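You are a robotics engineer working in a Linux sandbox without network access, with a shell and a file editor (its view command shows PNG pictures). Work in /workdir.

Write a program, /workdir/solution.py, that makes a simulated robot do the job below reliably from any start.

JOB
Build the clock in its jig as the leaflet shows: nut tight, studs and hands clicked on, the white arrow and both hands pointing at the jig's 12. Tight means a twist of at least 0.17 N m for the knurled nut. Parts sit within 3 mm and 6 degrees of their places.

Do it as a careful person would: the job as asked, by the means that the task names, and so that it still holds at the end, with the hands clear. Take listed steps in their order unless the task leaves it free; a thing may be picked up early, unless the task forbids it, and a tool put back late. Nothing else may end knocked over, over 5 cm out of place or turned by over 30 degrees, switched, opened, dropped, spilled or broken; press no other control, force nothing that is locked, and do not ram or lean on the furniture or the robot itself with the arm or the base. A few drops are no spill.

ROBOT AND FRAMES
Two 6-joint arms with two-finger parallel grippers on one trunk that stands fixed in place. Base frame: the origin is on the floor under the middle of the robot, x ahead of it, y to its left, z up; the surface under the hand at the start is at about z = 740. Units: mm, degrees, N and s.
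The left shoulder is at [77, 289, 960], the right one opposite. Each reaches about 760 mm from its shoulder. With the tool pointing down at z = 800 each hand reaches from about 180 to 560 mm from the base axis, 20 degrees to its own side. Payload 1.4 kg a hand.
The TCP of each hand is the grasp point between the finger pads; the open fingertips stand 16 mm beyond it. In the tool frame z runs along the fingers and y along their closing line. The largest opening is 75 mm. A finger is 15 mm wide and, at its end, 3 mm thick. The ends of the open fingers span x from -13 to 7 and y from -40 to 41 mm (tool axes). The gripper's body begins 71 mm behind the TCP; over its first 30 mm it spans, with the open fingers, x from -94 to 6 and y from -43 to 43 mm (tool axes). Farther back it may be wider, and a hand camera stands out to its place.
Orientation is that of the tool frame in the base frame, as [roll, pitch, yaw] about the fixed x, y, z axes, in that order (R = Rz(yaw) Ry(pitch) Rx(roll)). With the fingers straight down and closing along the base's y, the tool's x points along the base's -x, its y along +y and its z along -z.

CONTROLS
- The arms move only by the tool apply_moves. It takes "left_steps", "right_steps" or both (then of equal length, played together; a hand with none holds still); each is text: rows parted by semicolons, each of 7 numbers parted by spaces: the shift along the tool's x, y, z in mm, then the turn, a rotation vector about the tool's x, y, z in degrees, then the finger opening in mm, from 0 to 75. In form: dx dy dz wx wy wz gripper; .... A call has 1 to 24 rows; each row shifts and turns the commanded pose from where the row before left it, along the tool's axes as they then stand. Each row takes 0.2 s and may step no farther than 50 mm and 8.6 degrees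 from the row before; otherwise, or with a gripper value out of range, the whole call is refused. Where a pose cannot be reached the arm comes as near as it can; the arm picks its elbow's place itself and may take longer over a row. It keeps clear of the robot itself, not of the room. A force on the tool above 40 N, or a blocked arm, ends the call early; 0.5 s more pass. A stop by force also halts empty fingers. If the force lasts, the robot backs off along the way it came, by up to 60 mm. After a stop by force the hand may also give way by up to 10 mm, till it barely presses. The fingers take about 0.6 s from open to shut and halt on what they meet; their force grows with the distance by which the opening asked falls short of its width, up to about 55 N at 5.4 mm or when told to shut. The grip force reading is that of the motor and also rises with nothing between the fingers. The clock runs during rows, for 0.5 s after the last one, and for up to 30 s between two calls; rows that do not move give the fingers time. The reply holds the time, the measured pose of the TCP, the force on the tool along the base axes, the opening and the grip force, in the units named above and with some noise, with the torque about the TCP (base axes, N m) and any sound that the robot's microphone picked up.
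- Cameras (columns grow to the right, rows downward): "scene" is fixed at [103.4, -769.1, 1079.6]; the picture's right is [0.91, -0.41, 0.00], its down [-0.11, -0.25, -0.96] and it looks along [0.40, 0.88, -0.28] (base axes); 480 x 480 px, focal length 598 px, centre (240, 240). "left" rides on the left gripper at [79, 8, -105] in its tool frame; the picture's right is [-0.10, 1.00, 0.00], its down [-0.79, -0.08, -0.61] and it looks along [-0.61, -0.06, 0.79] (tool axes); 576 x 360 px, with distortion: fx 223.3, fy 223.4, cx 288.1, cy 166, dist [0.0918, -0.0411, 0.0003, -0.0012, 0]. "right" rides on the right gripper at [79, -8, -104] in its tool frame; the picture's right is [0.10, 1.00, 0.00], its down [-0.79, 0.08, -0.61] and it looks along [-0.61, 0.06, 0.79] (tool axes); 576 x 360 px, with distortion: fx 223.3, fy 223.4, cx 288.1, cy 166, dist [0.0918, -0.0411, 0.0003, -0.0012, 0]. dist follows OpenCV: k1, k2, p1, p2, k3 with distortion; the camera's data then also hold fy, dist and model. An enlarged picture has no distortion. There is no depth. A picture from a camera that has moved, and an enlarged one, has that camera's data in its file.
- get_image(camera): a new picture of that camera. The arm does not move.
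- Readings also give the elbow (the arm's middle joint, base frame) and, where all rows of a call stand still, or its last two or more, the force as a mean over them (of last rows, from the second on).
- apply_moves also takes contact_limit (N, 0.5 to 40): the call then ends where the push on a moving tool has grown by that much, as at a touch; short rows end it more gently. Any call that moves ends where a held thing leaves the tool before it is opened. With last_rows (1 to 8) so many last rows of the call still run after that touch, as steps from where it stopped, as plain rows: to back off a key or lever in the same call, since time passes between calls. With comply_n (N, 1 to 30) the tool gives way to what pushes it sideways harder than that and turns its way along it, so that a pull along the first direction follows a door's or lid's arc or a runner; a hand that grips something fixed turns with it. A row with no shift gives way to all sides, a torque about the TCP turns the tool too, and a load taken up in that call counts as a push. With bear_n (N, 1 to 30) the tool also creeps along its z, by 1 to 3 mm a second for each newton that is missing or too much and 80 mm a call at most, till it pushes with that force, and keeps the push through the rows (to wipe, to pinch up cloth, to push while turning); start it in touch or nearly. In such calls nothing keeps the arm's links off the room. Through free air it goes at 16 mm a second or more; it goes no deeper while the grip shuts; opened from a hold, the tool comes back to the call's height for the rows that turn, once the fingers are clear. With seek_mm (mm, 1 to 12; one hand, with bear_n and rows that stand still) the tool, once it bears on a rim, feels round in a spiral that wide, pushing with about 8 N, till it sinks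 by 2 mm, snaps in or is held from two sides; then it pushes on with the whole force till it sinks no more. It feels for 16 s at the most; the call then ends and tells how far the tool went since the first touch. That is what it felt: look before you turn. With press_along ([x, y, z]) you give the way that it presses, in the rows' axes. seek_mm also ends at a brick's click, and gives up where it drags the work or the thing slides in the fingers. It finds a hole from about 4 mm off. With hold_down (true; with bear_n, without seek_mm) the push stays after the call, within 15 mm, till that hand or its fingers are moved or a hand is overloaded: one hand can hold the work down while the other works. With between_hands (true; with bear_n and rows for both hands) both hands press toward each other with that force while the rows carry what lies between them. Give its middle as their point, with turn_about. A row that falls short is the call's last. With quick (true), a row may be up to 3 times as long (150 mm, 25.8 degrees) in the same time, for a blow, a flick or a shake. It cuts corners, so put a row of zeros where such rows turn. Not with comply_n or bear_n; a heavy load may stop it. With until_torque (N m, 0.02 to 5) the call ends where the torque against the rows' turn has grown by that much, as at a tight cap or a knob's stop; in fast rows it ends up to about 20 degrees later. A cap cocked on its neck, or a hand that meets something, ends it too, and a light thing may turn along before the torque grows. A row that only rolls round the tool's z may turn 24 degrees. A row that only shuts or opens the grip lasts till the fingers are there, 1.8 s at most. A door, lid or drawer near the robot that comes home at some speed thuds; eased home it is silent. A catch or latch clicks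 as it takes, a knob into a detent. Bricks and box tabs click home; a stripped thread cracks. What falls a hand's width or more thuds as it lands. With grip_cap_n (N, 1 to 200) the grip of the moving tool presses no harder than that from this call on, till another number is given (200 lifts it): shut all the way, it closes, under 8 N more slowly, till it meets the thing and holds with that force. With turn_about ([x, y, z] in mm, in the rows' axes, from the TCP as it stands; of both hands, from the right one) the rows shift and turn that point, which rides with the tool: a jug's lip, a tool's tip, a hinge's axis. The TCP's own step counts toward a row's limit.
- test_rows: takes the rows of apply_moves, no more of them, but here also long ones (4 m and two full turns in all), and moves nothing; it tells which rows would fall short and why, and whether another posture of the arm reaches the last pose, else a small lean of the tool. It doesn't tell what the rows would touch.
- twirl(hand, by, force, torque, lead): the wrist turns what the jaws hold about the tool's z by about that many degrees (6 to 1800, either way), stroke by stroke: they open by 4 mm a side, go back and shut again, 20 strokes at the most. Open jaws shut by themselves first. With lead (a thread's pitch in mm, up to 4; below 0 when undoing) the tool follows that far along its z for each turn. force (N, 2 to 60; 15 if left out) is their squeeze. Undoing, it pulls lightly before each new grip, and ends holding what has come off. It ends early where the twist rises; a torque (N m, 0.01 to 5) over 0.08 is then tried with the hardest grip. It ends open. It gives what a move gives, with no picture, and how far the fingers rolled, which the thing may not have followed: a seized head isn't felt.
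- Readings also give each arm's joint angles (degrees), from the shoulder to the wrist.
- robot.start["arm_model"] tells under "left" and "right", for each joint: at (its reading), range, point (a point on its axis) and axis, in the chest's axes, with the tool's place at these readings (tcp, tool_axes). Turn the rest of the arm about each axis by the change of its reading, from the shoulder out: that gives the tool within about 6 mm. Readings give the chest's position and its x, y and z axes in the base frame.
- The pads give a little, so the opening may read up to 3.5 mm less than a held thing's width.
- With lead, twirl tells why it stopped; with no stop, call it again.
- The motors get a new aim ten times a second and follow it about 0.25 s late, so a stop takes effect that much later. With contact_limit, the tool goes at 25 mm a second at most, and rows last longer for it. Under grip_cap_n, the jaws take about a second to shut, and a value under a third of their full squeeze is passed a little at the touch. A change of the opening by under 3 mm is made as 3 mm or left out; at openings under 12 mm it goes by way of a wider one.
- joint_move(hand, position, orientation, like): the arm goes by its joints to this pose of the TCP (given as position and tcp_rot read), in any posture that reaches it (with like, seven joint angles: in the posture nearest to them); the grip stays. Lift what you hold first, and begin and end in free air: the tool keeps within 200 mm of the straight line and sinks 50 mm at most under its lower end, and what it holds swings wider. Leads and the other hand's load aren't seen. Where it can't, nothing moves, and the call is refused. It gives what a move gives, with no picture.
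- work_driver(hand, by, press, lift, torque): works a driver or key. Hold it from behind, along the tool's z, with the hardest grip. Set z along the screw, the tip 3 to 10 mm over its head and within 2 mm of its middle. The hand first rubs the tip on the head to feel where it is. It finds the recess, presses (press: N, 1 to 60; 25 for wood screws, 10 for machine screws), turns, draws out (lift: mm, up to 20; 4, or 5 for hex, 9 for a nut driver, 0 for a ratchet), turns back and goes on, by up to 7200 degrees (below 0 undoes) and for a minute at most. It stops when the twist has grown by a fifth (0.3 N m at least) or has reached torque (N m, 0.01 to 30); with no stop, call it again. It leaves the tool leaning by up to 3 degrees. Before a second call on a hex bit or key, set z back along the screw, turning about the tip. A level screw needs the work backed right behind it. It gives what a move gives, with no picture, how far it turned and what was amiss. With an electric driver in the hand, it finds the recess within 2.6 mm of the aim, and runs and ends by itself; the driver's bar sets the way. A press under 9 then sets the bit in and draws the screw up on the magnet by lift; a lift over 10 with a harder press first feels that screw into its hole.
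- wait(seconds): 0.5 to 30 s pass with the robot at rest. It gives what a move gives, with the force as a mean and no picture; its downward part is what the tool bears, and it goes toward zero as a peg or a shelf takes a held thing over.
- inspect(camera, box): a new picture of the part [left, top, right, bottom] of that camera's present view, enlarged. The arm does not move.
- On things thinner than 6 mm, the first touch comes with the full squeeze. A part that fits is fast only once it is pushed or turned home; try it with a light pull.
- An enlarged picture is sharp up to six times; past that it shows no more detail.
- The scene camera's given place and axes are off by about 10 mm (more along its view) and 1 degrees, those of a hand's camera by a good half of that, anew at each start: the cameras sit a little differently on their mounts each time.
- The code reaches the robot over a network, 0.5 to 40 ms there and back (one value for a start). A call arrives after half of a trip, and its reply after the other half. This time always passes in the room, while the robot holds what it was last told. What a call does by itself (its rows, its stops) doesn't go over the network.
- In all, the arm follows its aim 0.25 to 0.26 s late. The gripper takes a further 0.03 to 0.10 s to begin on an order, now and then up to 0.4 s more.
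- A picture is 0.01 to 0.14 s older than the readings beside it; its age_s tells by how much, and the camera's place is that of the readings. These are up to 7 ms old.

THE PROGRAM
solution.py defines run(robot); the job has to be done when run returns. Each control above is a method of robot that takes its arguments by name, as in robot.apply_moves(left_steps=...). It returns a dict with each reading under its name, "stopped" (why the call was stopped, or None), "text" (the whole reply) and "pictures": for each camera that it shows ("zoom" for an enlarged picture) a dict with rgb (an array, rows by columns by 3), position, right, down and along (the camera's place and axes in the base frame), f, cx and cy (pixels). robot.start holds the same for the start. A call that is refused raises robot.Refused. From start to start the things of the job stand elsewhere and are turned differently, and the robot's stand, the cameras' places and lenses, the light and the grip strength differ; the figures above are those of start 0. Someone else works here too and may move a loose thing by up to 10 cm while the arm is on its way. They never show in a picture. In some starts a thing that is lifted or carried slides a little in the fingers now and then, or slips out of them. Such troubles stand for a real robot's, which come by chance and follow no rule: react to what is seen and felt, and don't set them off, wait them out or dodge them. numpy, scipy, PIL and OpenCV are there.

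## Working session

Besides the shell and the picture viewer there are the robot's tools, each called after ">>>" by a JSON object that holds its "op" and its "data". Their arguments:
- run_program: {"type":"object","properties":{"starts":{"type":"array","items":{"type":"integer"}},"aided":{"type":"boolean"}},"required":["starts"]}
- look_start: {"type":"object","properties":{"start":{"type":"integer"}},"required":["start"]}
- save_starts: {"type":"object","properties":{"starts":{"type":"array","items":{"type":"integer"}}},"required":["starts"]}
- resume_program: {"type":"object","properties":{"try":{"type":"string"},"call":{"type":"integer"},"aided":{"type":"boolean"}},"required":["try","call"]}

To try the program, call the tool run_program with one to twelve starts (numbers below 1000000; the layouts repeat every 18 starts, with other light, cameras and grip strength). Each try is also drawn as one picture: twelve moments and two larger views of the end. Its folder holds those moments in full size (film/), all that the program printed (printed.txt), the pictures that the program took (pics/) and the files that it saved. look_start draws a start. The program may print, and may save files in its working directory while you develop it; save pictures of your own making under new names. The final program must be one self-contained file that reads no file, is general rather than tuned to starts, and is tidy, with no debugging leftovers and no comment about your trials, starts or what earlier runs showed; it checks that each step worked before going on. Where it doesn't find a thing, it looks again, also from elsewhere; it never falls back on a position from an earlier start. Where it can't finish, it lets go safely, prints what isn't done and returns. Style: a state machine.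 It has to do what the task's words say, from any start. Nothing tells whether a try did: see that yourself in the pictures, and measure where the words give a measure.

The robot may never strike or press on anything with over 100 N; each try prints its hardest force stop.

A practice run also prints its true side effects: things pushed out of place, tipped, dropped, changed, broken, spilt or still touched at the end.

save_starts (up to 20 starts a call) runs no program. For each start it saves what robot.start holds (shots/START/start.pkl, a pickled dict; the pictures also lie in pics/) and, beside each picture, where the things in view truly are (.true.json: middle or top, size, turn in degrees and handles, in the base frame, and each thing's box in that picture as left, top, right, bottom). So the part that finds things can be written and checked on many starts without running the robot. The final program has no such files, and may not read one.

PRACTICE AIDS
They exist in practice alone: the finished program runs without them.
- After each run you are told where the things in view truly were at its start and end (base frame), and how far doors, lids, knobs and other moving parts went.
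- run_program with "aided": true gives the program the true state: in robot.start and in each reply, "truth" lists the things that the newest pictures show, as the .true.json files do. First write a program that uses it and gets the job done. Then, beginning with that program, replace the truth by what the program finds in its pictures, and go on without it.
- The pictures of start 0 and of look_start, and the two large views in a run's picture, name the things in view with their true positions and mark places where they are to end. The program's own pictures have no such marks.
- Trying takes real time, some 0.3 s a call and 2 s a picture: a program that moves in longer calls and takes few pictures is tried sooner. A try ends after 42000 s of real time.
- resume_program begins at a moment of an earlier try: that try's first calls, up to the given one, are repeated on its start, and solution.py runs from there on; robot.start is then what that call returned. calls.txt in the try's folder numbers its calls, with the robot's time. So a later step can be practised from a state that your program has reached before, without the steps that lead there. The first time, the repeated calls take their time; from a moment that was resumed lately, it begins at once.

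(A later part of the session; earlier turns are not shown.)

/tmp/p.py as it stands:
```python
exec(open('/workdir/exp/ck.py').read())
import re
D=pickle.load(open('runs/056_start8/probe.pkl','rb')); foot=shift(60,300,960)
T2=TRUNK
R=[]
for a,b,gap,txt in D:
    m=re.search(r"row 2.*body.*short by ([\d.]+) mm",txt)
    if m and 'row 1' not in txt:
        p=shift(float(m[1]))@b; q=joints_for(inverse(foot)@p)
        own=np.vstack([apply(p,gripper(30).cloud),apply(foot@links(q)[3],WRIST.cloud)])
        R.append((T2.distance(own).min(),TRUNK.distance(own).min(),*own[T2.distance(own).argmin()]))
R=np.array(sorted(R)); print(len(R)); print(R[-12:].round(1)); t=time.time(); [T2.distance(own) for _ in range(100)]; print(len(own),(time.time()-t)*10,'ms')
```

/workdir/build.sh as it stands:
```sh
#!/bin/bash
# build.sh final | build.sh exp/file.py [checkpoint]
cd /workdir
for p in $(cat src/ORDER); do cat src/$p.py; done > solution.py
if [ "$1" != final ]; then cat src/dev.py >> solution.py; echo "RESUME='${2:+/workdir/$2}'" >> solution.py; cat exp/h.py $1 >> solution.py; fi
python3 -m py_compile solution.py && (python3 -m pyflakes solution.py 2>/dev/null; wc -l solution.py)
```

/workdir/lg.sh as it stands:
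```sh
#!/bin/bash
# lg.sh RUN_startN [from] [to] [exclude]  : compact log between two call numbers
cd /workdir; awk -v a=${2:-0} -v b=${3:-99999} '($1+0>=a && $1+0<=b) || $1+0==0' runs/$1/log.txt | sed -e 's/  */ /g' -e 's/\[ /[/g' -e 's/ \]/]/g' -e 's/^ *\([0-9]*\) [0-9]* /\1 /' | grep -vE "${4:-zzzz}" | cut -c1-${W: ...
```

View /workdir/view/a.png

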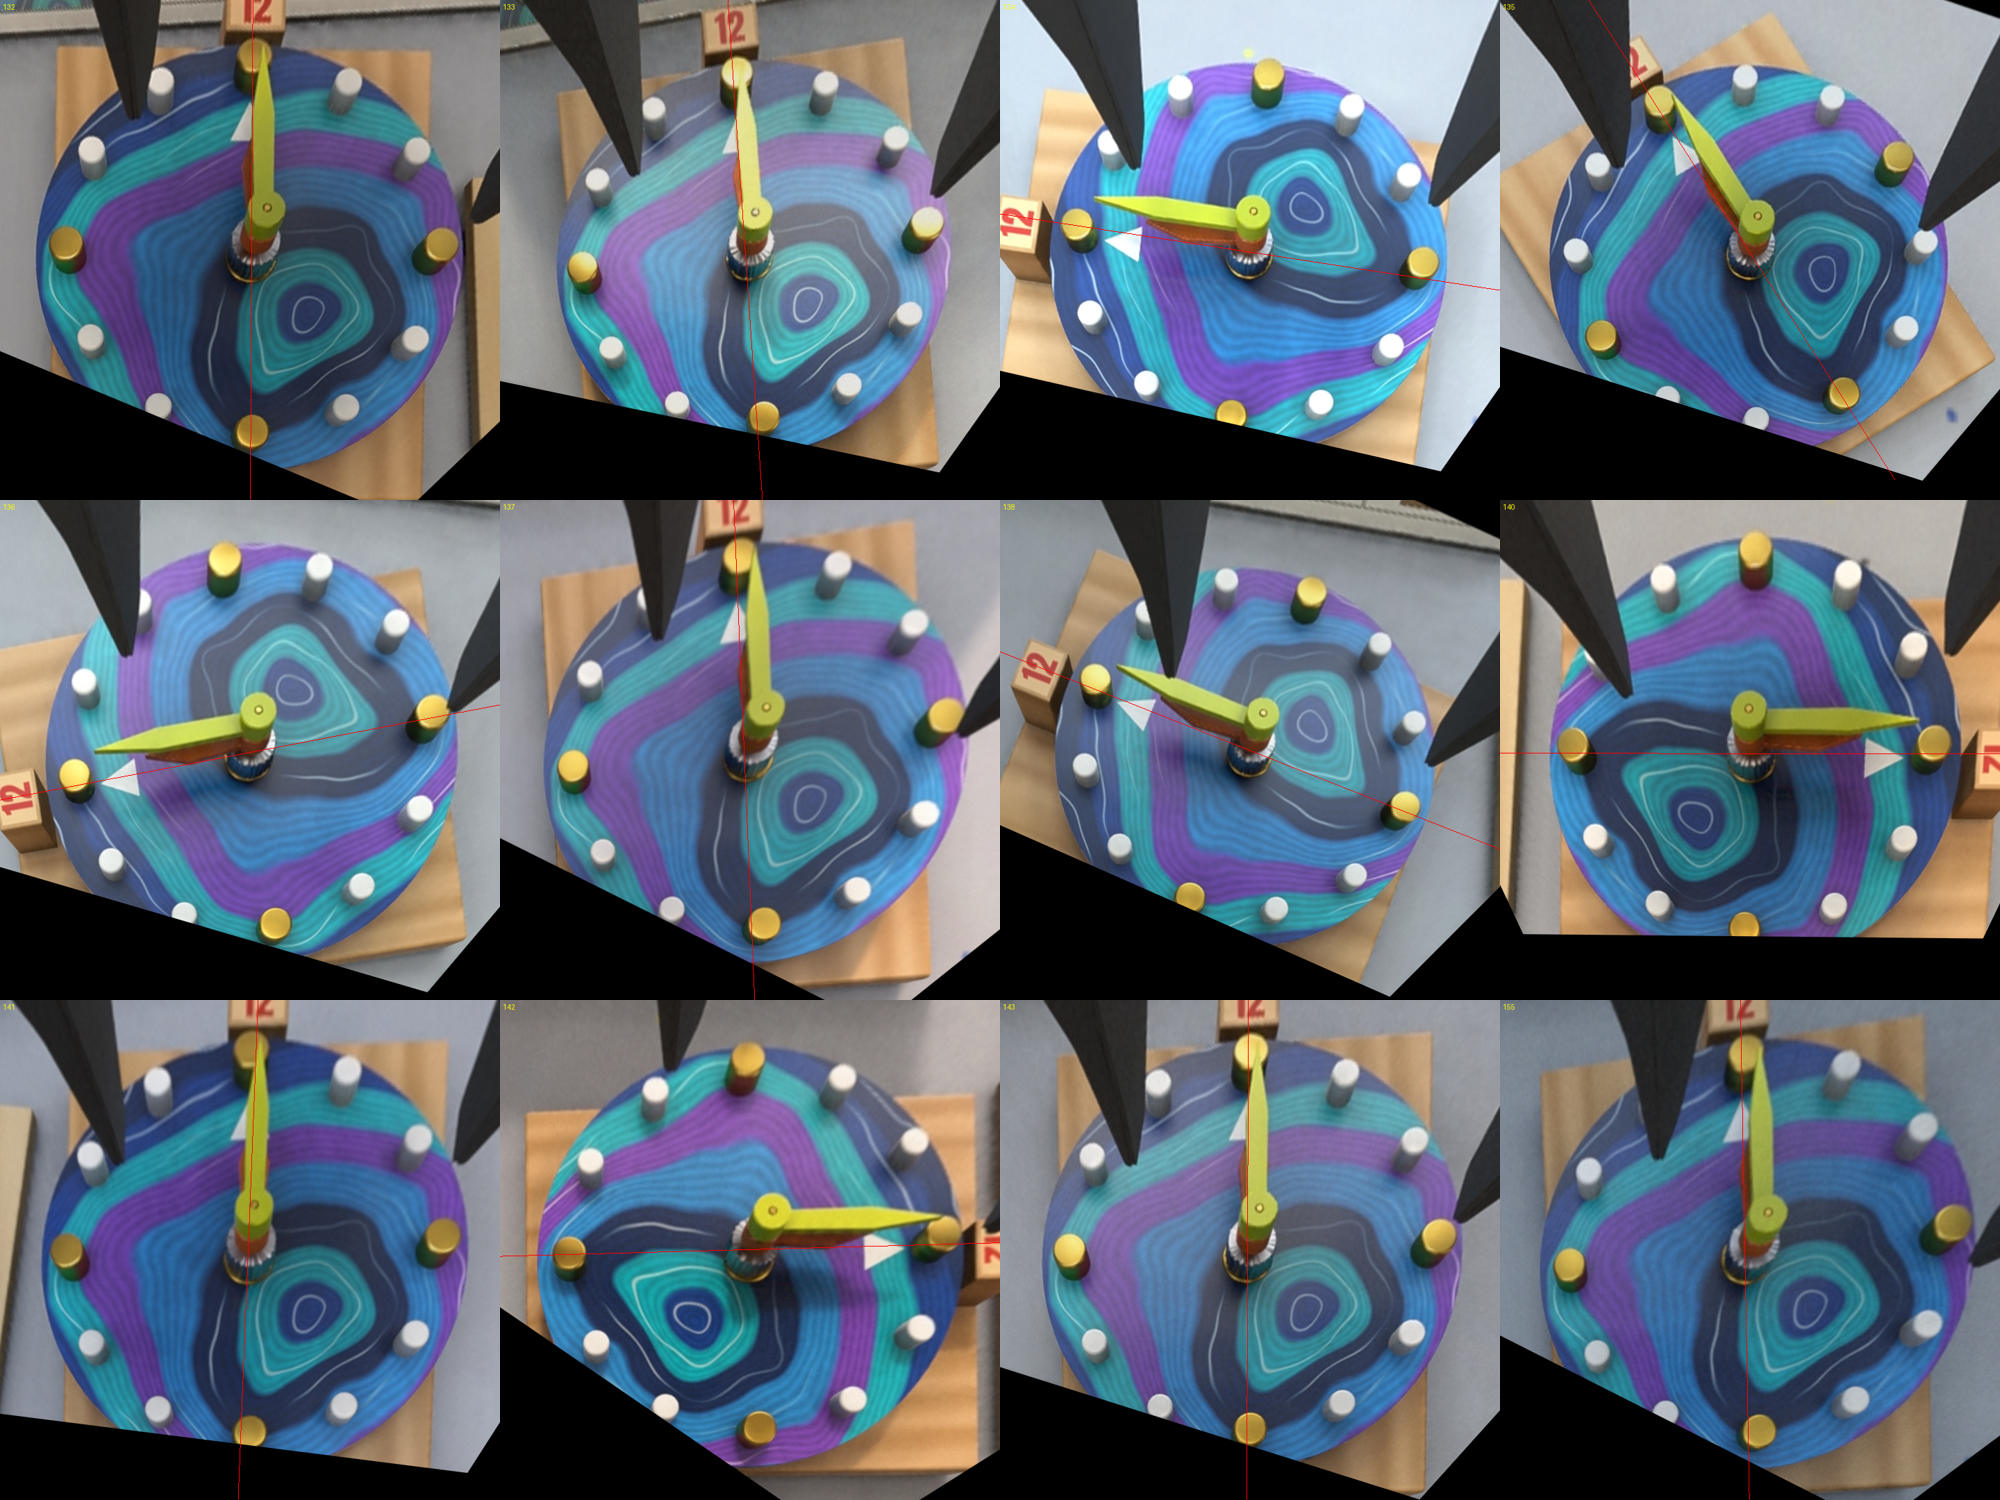

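```bash
cd /workdir && W=150 ./lg.sh 086_start137 1248 1530 "reach|opening|refit|stir|settle" | head -130
```

```text
0 == checkpoint STATE SURVEY real 0 cpu 0
1248 PRINT Trying again: the right arm was stopped: stopped in row 4 (right hand): the held thing left the tool; the commanded pose is now the measure
1251 plan hour stud [297.7 21.3 746.1] y-150 l90 r@[298. 21. 746.] h30 t5 > r@[455. -75. 755.] h-30 t5 > l@[455. -75. 755.] h-30 t50 > l@[354. 217. 78
1254 recognise hour stud False 0.03/0.03/1.00 [298. 20.7 746.1] y44 l90.6
1257 recognise hour stud False 0.04/0.04/1.00 [298.3 20.9 746.1] y45 l90.6
1264 recognise hour stud True 0.76/0.70/1.00 [191.8 -36.1 749.7] y180 l179.9
1266 plan hour stud [254.6 -22.9 746.4] y-38 l90 l@[255. -23. 746.] h-128 t15 > l@[380. -75. 755.] h60 t10 > l@[380. -75. 755.] h-30 t50 > l@[354. 217
1271 recognise hour stud True 0.67/0.55/1.00 [256.9 -22.6 746.4] y139 l90.0
1271 plan hour stud [256.9 -22.6 746.4] y-38 l90 l@[257. -23. 746.] h-128 t15 > l@[380. -75. 755.] h60 t10 > l@[380. -75. 755.] h-30 t50 > l@[354. 217
1271 LEG hour stud l90 l@[257. -23. 746.] h-128 t15 > l@[380. -75. 755.] h60 t10 
1276 see look HOUR_STUD 0.74/1.00 [257.6 -22.7 747.] yaw 141.6 lean 90.2
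1278 see look HOUR_STUD 0.75/1.00 [259.4 -25.2 747.5] yaw 127.5 lean 90.2
1280 see look HOUR_STUD 0.73/1.00 [261.9 -27.3 747.] yaw 123.8 lean 90.1
1282 see look HOUR_STUD 0.71/1.00 [264.6 -29.1 746.6] yaw 122.0 lean 90.1
1283 LOWER 3.6 l [267.1 -30. 758.5] F [-1.9 2.7 4.2] gap 25.5
1290 see look HOUR_STUD 0.85/0.57 [374.2 -78.9 799.6] yaw -113.9 lean 90.7
1290 held vs plan [2. 3.8 0.2] [0.3 0.1 0.7]
1293 LOWER 2.4 l [-1.6 -0.2 0.4] F [-2.1 2.1 1.7] gap 14.3
1296 plan hour stud [378.9 -75.3 755.] y150 l90 l@[379. -75. 755.] h-24 t50 > l@[354. 217. 788.] h62 t-40 face
1299 recognise hour stud True 0.72/0.67/1.00 [382. -76. 754.9] y-30 l90.0
1299 plan hour stud [382. -76. 754.9] y148 l90 l@[382. -76. 755.] h-32 t50 > l@[354. 217. 788.] h62 t-40 face
1299 LEG hour stud l90 l@[382. -76. 755.] h-32 t50 > l@[354. 217. 788.] h62 t-40 face
1304 see look HOUR_STUD 0.75/1.00 [383.1 -73.5 755.5] yaw 44.6 lean 90.0
1306 see look HOUR_STUD 0.75/1.00 [382.7 -73.3 755.8] yaw -33.3 lean 90.1
1307 LOWER 3.3 l [367.6 -65.8 765.7] F [0.5 0.5 1.9] gap 26.2
1315 see look HOUR_STUD 0.76/0.42 [351.7 214.2 806.9] yaw -118.4 lean 1.6
1315 held vs plan [3.2 -0.1 -2.1] [-0. -1.5 0.1]
1318 LOWER 3.2 l [-2.5 -0.8 1.8] F [-0.1 -0.2 2.9] gap 10.5
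1319 see look HOUR_STUD 0.74/0.38 [354.5 210.7 792.] yaw -118.2 lean 1.6
1319 held vs plan [3.4 -0.2 -2.6] [-0. -3.7 0.2]
1320 SEEN [0.8 2.2 2.9] 
1321 TOUCH [-0. -0.2 -2.2]
1323 see look HOUR_STUD 0.75/0.44 [353. 214.2 807.9] yaw -118.5 lean 1.4
1323 held vs plan [3.4 -0. -2.4] [-0. -1.5 0.1]
1327 LOWER 5.4 l [-2.8 -2.4 4.3] F [-1.3 -0.1 2.] gap 10.5
1328 see look HOUR_STUD 0.76/0.37 [350.9 214.8 793.1] yaw -118.0 lean 1.9
1328 held vs plan [4.1 0. -3.4] [-0.1 -1.3 0.1]
1329 SEEN [-1.2 3.7 6.3] 
1331 see look HOUR_STUD 0.70/0.36 [353.2 218.4 793.9] yaw -118.6 lean 0.4
1331 held vs plan [4.5 -0. -3.9] [-0.2 -1.4 0.2]
1332 SEEN [0.1 0.1 6.9] 
1332 FELT hour stud False
1335 see look HOUR_STUD 0.73/0.40 [353.5 218. 803.6] yaw -118.3 lean 0.6
1335 held vs plan [3.4 -0.1 -2.4] [0. -0.8 0.1]
1339 LOWER 5.4 l [-3.1 -2.2 4.2] F [-1.5 -0.4 2.4] gap 10.5
1340 see look HOUR_STUD 0.74/0.40 [350. 214.8 792.5] yaw -118.0 lean 1.2
1340 held vs plan [3.7 -0.1 -2.8] [0. -1.4 0.2]
1341 SEEN [-0.6 4.2 5.6] 
1343 see look HOUR_STUD 0.71/0.35 [351.4 217.8 793.4] yaw -118.6 lean 0.1
1343 held vs plan [4. -0.1 -3.3] [0.1 -1.1 0.2]
1344 SEEN [1.3 1.8 6.] 
1344 FELT hour stud False
1347 see look HOUR_STUD 0.71/0.47 [352.2 216.8 803.1] yaw -118.4 lean 1.5
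1347 held vs plan [3.3 -0. -0.9] [-0. 0.7 0.1]
1351 LOWER 3.9 l [-2.5 -1.6 2.5] F [-1.5 -0.7 1.8] gap 10.5
1352 see look HOUR_STUD 0.63/0.49 [351.2 215.6 790.3] yaw -118.1 lean 1.5
1352 held vs plan [3.2 -0.1 -0.6] [-0.1 1.3 0.1]
1353 SEEN [-0.2 2.4 3.4] 
1355 see look HOUR_STUD 0.67/0.47 [353.4 218.5 791.5] yaw -118.6 lean 1.8
1355 held vs plan [3.4 -0.3 -1.1] [0. 2.4 0.1]
1356 SEEN [0.5 -0.1 3.7] 
1356 FELT hour stud False
1357 PRINT Trying again: the hour stud does not find its place on the face.
1362 see look HOUR_STUD 0.81/0.42 [378.3 -74.1 796.8] yaw -64.1 lean 91.2
1362 held vs plan [3.3 -0.1 -2.3] [0.2 -0.8 0.1]
1364 LOWER 1.8 l [0.2 -0.9 -0.2] F [-1.4 1. 2.1] gap 10.5
1367 plan hour stud [379.8 -76.7 755.] y148 l90 l@[380. -77. 755.] h-32 t50 > l@[442. 75. 788.] h-118 t-40 face
1370 recognise hour stud True 0.71/0.66/1.00 [381.9 -79.6 755.] y-30 l90.0
1370 plan hour stud [381.9 -79.6 755.] y147 l90 l@[382. -80. 755.] h-33 t50 > l@[442. 75. 788.] h-118 t-40 face
1370 LEG hour stud l90 l@[382. -80. 755.] h-33 t50 > l@[442. 75. 788.] h-118 t-40 face
1375 see look HOUR_STUD 0.74/1.00 [382.1 -78.1 755.] yaw 42.1 lean 90.0
1377 see look HOUR_STUD 0.75/1.00 [381.6 -77.8 755.5] yaw 29.8 lean 90.1
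1378 LOWER 3.7 l [367.8 -69.3 765.9] F [-1.4 1.9 1.4] gap 25.9
1385 see look HOUR_STUD 0.72/0.44 [443.9 79.8 805.9] yaw 61.8 lean 0.2
1385 held vs plan [3.3 0.1 -1.6] [-0.1 -0.2 0.]
1388 LOWER 2.5 l [-1.7 1.3 1.] F [-1.8 3.2 3.] gap 10.5
1389 see look HOUR_STUD 0.71/0.46 [438.1 83. 791.9] yaw 61.3 lean 0.9
1389 held vs plan [3.8 0.2 -2.3] [-0.2 -0.2 0.1]
1390 SEEN [-1.8 -0.7 2.9] 
1391 TOUCH [-0. 0.2 -2.2]
1393 see look HOUR_STUD 0.68/0.47 [442.6 78.1 808.] yaw 61.8 lean 0.3
1393 held vs plan [3.6 0.2 -1.9] [-0. -0.2 0.]
1397 LOWER 4.9 l [-0.4 0.4 3.4] F [-1.4 1.2 2.4] gap 10.5
1398 see look HOUR_STUD 0.71/0.46 [442.9 77.1 792.1] yaw 61.5 lean 0.3
1398 held vs plan [4. 0.2 -2.6] [-0.1 -0.5 0.]
1399 SEEN [-1. 0. 5.5] 
1401 see look HOUR_STUD 0.74/0.46 [442.8 77. 793.3] yaw 61.6 lean 0.3
1401 held vs plan [4.7 0.3 -3.5] [-0.3 -0.1 0.]
1402 SEEN [-0.8 -0.2 6.7] 
1402 FELT hour stud False
1405 see look HOUR_STUD 0.77/0.44 [443. 75.9 804.] yaw 61.7 lean 0.5
1405 held vs plan [3.8 -0.2 -2.5] [-0. -0.7 0.]
1408 LOWER 5.5 l [0.1 1.4 4.1] F [-3.2 3.4 3.6] gap 10.5
1409 see look HOUR_STUD 0.76/0.44 [443.8 77.7 791.9] yaw 61.5 lean 0.7
1409 held vs plan [3.9 -0.1 -2.7] [-0.1 -2. -0.]
1410 SEEN [-1. 1.1 5.6] 
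1412 see look HOUR_STUD 0.77/0.38 [443. 76.3 792.8] yaw 61.7 lean 1.4
1412 held vs plan [4.2 -0.1 -3.2] [-0.1 -1.9 0.1]
1413 SEEN [-0.7 0. 6.1] 
1413 FELT hour stud False
1416 see look HOUR_STUD 0.74/0.45 [443. 76.3 805.4] yaw 61.6 lean 0.2
1416 held vs plan [3.7 -0.2 -2.4] [-0.1 -0.5 0.1]
1420 LOWER 5.7 l [0.5 0.7 4.2] F [-1.8 2.4 2.2] gap 10.5
1421 see look HOUR_STUD 0.77/0.43 [444.4 76.7 792.3] yaw 61.5 lean 0.5
1421 held vs plan [4.2 0.1 -3.] [-0.1 -0.4 0.1]
1422 SEEN [-0.3 1.6 5.8] 
1424 see look HOUR_STUD 0.73/0.47 [443.1 77.3 793.5] yaw 61.8 lean 0.5
1424 held vs plan [4.8 0.2 -3.6] [-0.2 -0. 0.1]
1425 SEEN [-1.3 0.3 6.7] 
1425 FELT hour stud False
1426 PRINT Trying again: the hour stud does not find its place on the face.
1430 see look HOUR_STUD 0.84/0.44 [379.7 -72.8 796.2] yaw -22.5 lean 91.2
1430 held vs plan [3.9 -0.3 -2.7] [0.1 -0.3 0.1]
1433 LOWER 1.8 l [-0.1 1.2 -0.2] F [-1.4 1.7 3.7] gap 10.5
1436 plan hour stud [379.9 -74.4 755.] y147 l90 r@[380. -74. 755.] h-33 t10 > r@[455. -90. 755.] h-30 t10 > l@[455. -90. 755.] h-30 t50 > l@[473. 108.
1442 recognise hour stud False 0.74/0.69/1.00 [376.2 -72.2 755.1] y-29 l90.2
1445 recognise hour stud False 0.66/0.59/1.00 [376.7 -72.3 754.9] y-28 l90.2
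1452 recognise hour stud True 0.72/0.64/1.00 [376.5 -72.2 754.8] y124 l90.0
1454 plan hour stud [376.5 -72.2 754.8] y147 l90 l@[376. -72. 755.] h-33 t50 > l@[473. 108. 788.] h-118 t-40 face
1461 recognise hour stud True 0.66/0.59/1.00 [381.4 -77.8 754.9] y-32 l90.0
1461 plan hour stud [381.4 -77.8 754.9] y146 l90 l@[381. -78. 755.] h-34 t50 > l@[473. 108. 788.] h-118 t-40 face
1461 LEG hour stud l90 l@[381. -78. 755.] h-34 t50 > l@[473. 108. 788.] h-118 t-40 face
1466 see look HOUR_STUD 0.73/1.00 [382.5 -74.9 754.6] yaw 14.1 lean 90.0
1468 see look HOUR_STUD 0.73/1.00 [381.9 -74.7 755.4] yaw -11.2 lean 90.0
1469 LOWER 3.8 l [368.1 -65. 765.9] F [-1.6 0.2 2.5] gap 26.9
1476 see look HOUR_STUD 0.73/0.44 [474.3 112.3 804.8] yaw 62.0 lean 1.4
1476 held vs plan [3.1 -0. -1.3] [0. -1.4 -0.]
1480 LOWER 2.8 l [-0.4 1.3 1.2] F [-0.5 0.4 2.] gap 10.5
1481 see look HOUR_STUD 0.75/0.38 [466.6 112.8 791.7] yaw 61.9 lean 1.1
1481 held vs plan [3.5 -0.1 -2.1] [-0.1 -2.5 -0.]
```

```bash
cd /workdir && ./build.sh final && cp solution.py old/solution_final_087.py && rm -rf old/src_087 && cp -r src old/src_087 && head -40 solution.py && grep -nE "open\(|pickle|imwrite|imread|truth|aided|sleep|start [0-9]|debug|TODO|import " solution.py; grep -n "print(" solution.py; awk 'length>125' solution.py | wc -l
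```

```text
2408 solution.py
"""Builds the poured clock in its jig with two soft arms and their hand cameras.

Lengths are in mm, angles in degrees, forces in N. A pose is a 4 x 4 matrix in the base frame.
"""
import collections
import dataclasses
import enum
import functools
import heapq
import itertools
import math

import cv2
import numpy as np
from scipy.spatial import ConvexHull
from scipy.spatial.transform import Rotation


class Trouble(Exception):
    """A step did not work; the state machine looks again and retries it."""


# ---------------------------------------------------------------- geometry

UP = np.array([0.0, 0.0, 1.0])
SAME = np.eye(4)


def shift(x=0.0, y=0.0, z=0.0):
    pose = SAME.copy()
    pose[:3, 3] = x, y, z
    return pose


def _turn(angle, i, j):
    pose = SAME.copy()
    pose[i, i] = pose[j, j] = math.cos(math.radians(angle))
    pose[j, i] = math.sin(math.radians(angle))
    pose[i, j] = -pose[j, i]
    return pose
5:import collections
6:import dataclasses
7:import enum
8:import functools
9:import heapq
10:import itertools
11:import math
13:import cv2
14:import numpy as np
15:from scipy.spatial import ConvexHull
16:from scipy.spatial.transform import Rotation
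1908:            print(f'Trying again: {trouble}.')
2259:                print(f'{self.state.name}: {trouble}.')
2263:        print(f"Not done: {'; '.join(undone)}." if undone else 'The clock is built.')
2275:                print(f'While withdrawing: {trouble}.')
0
```

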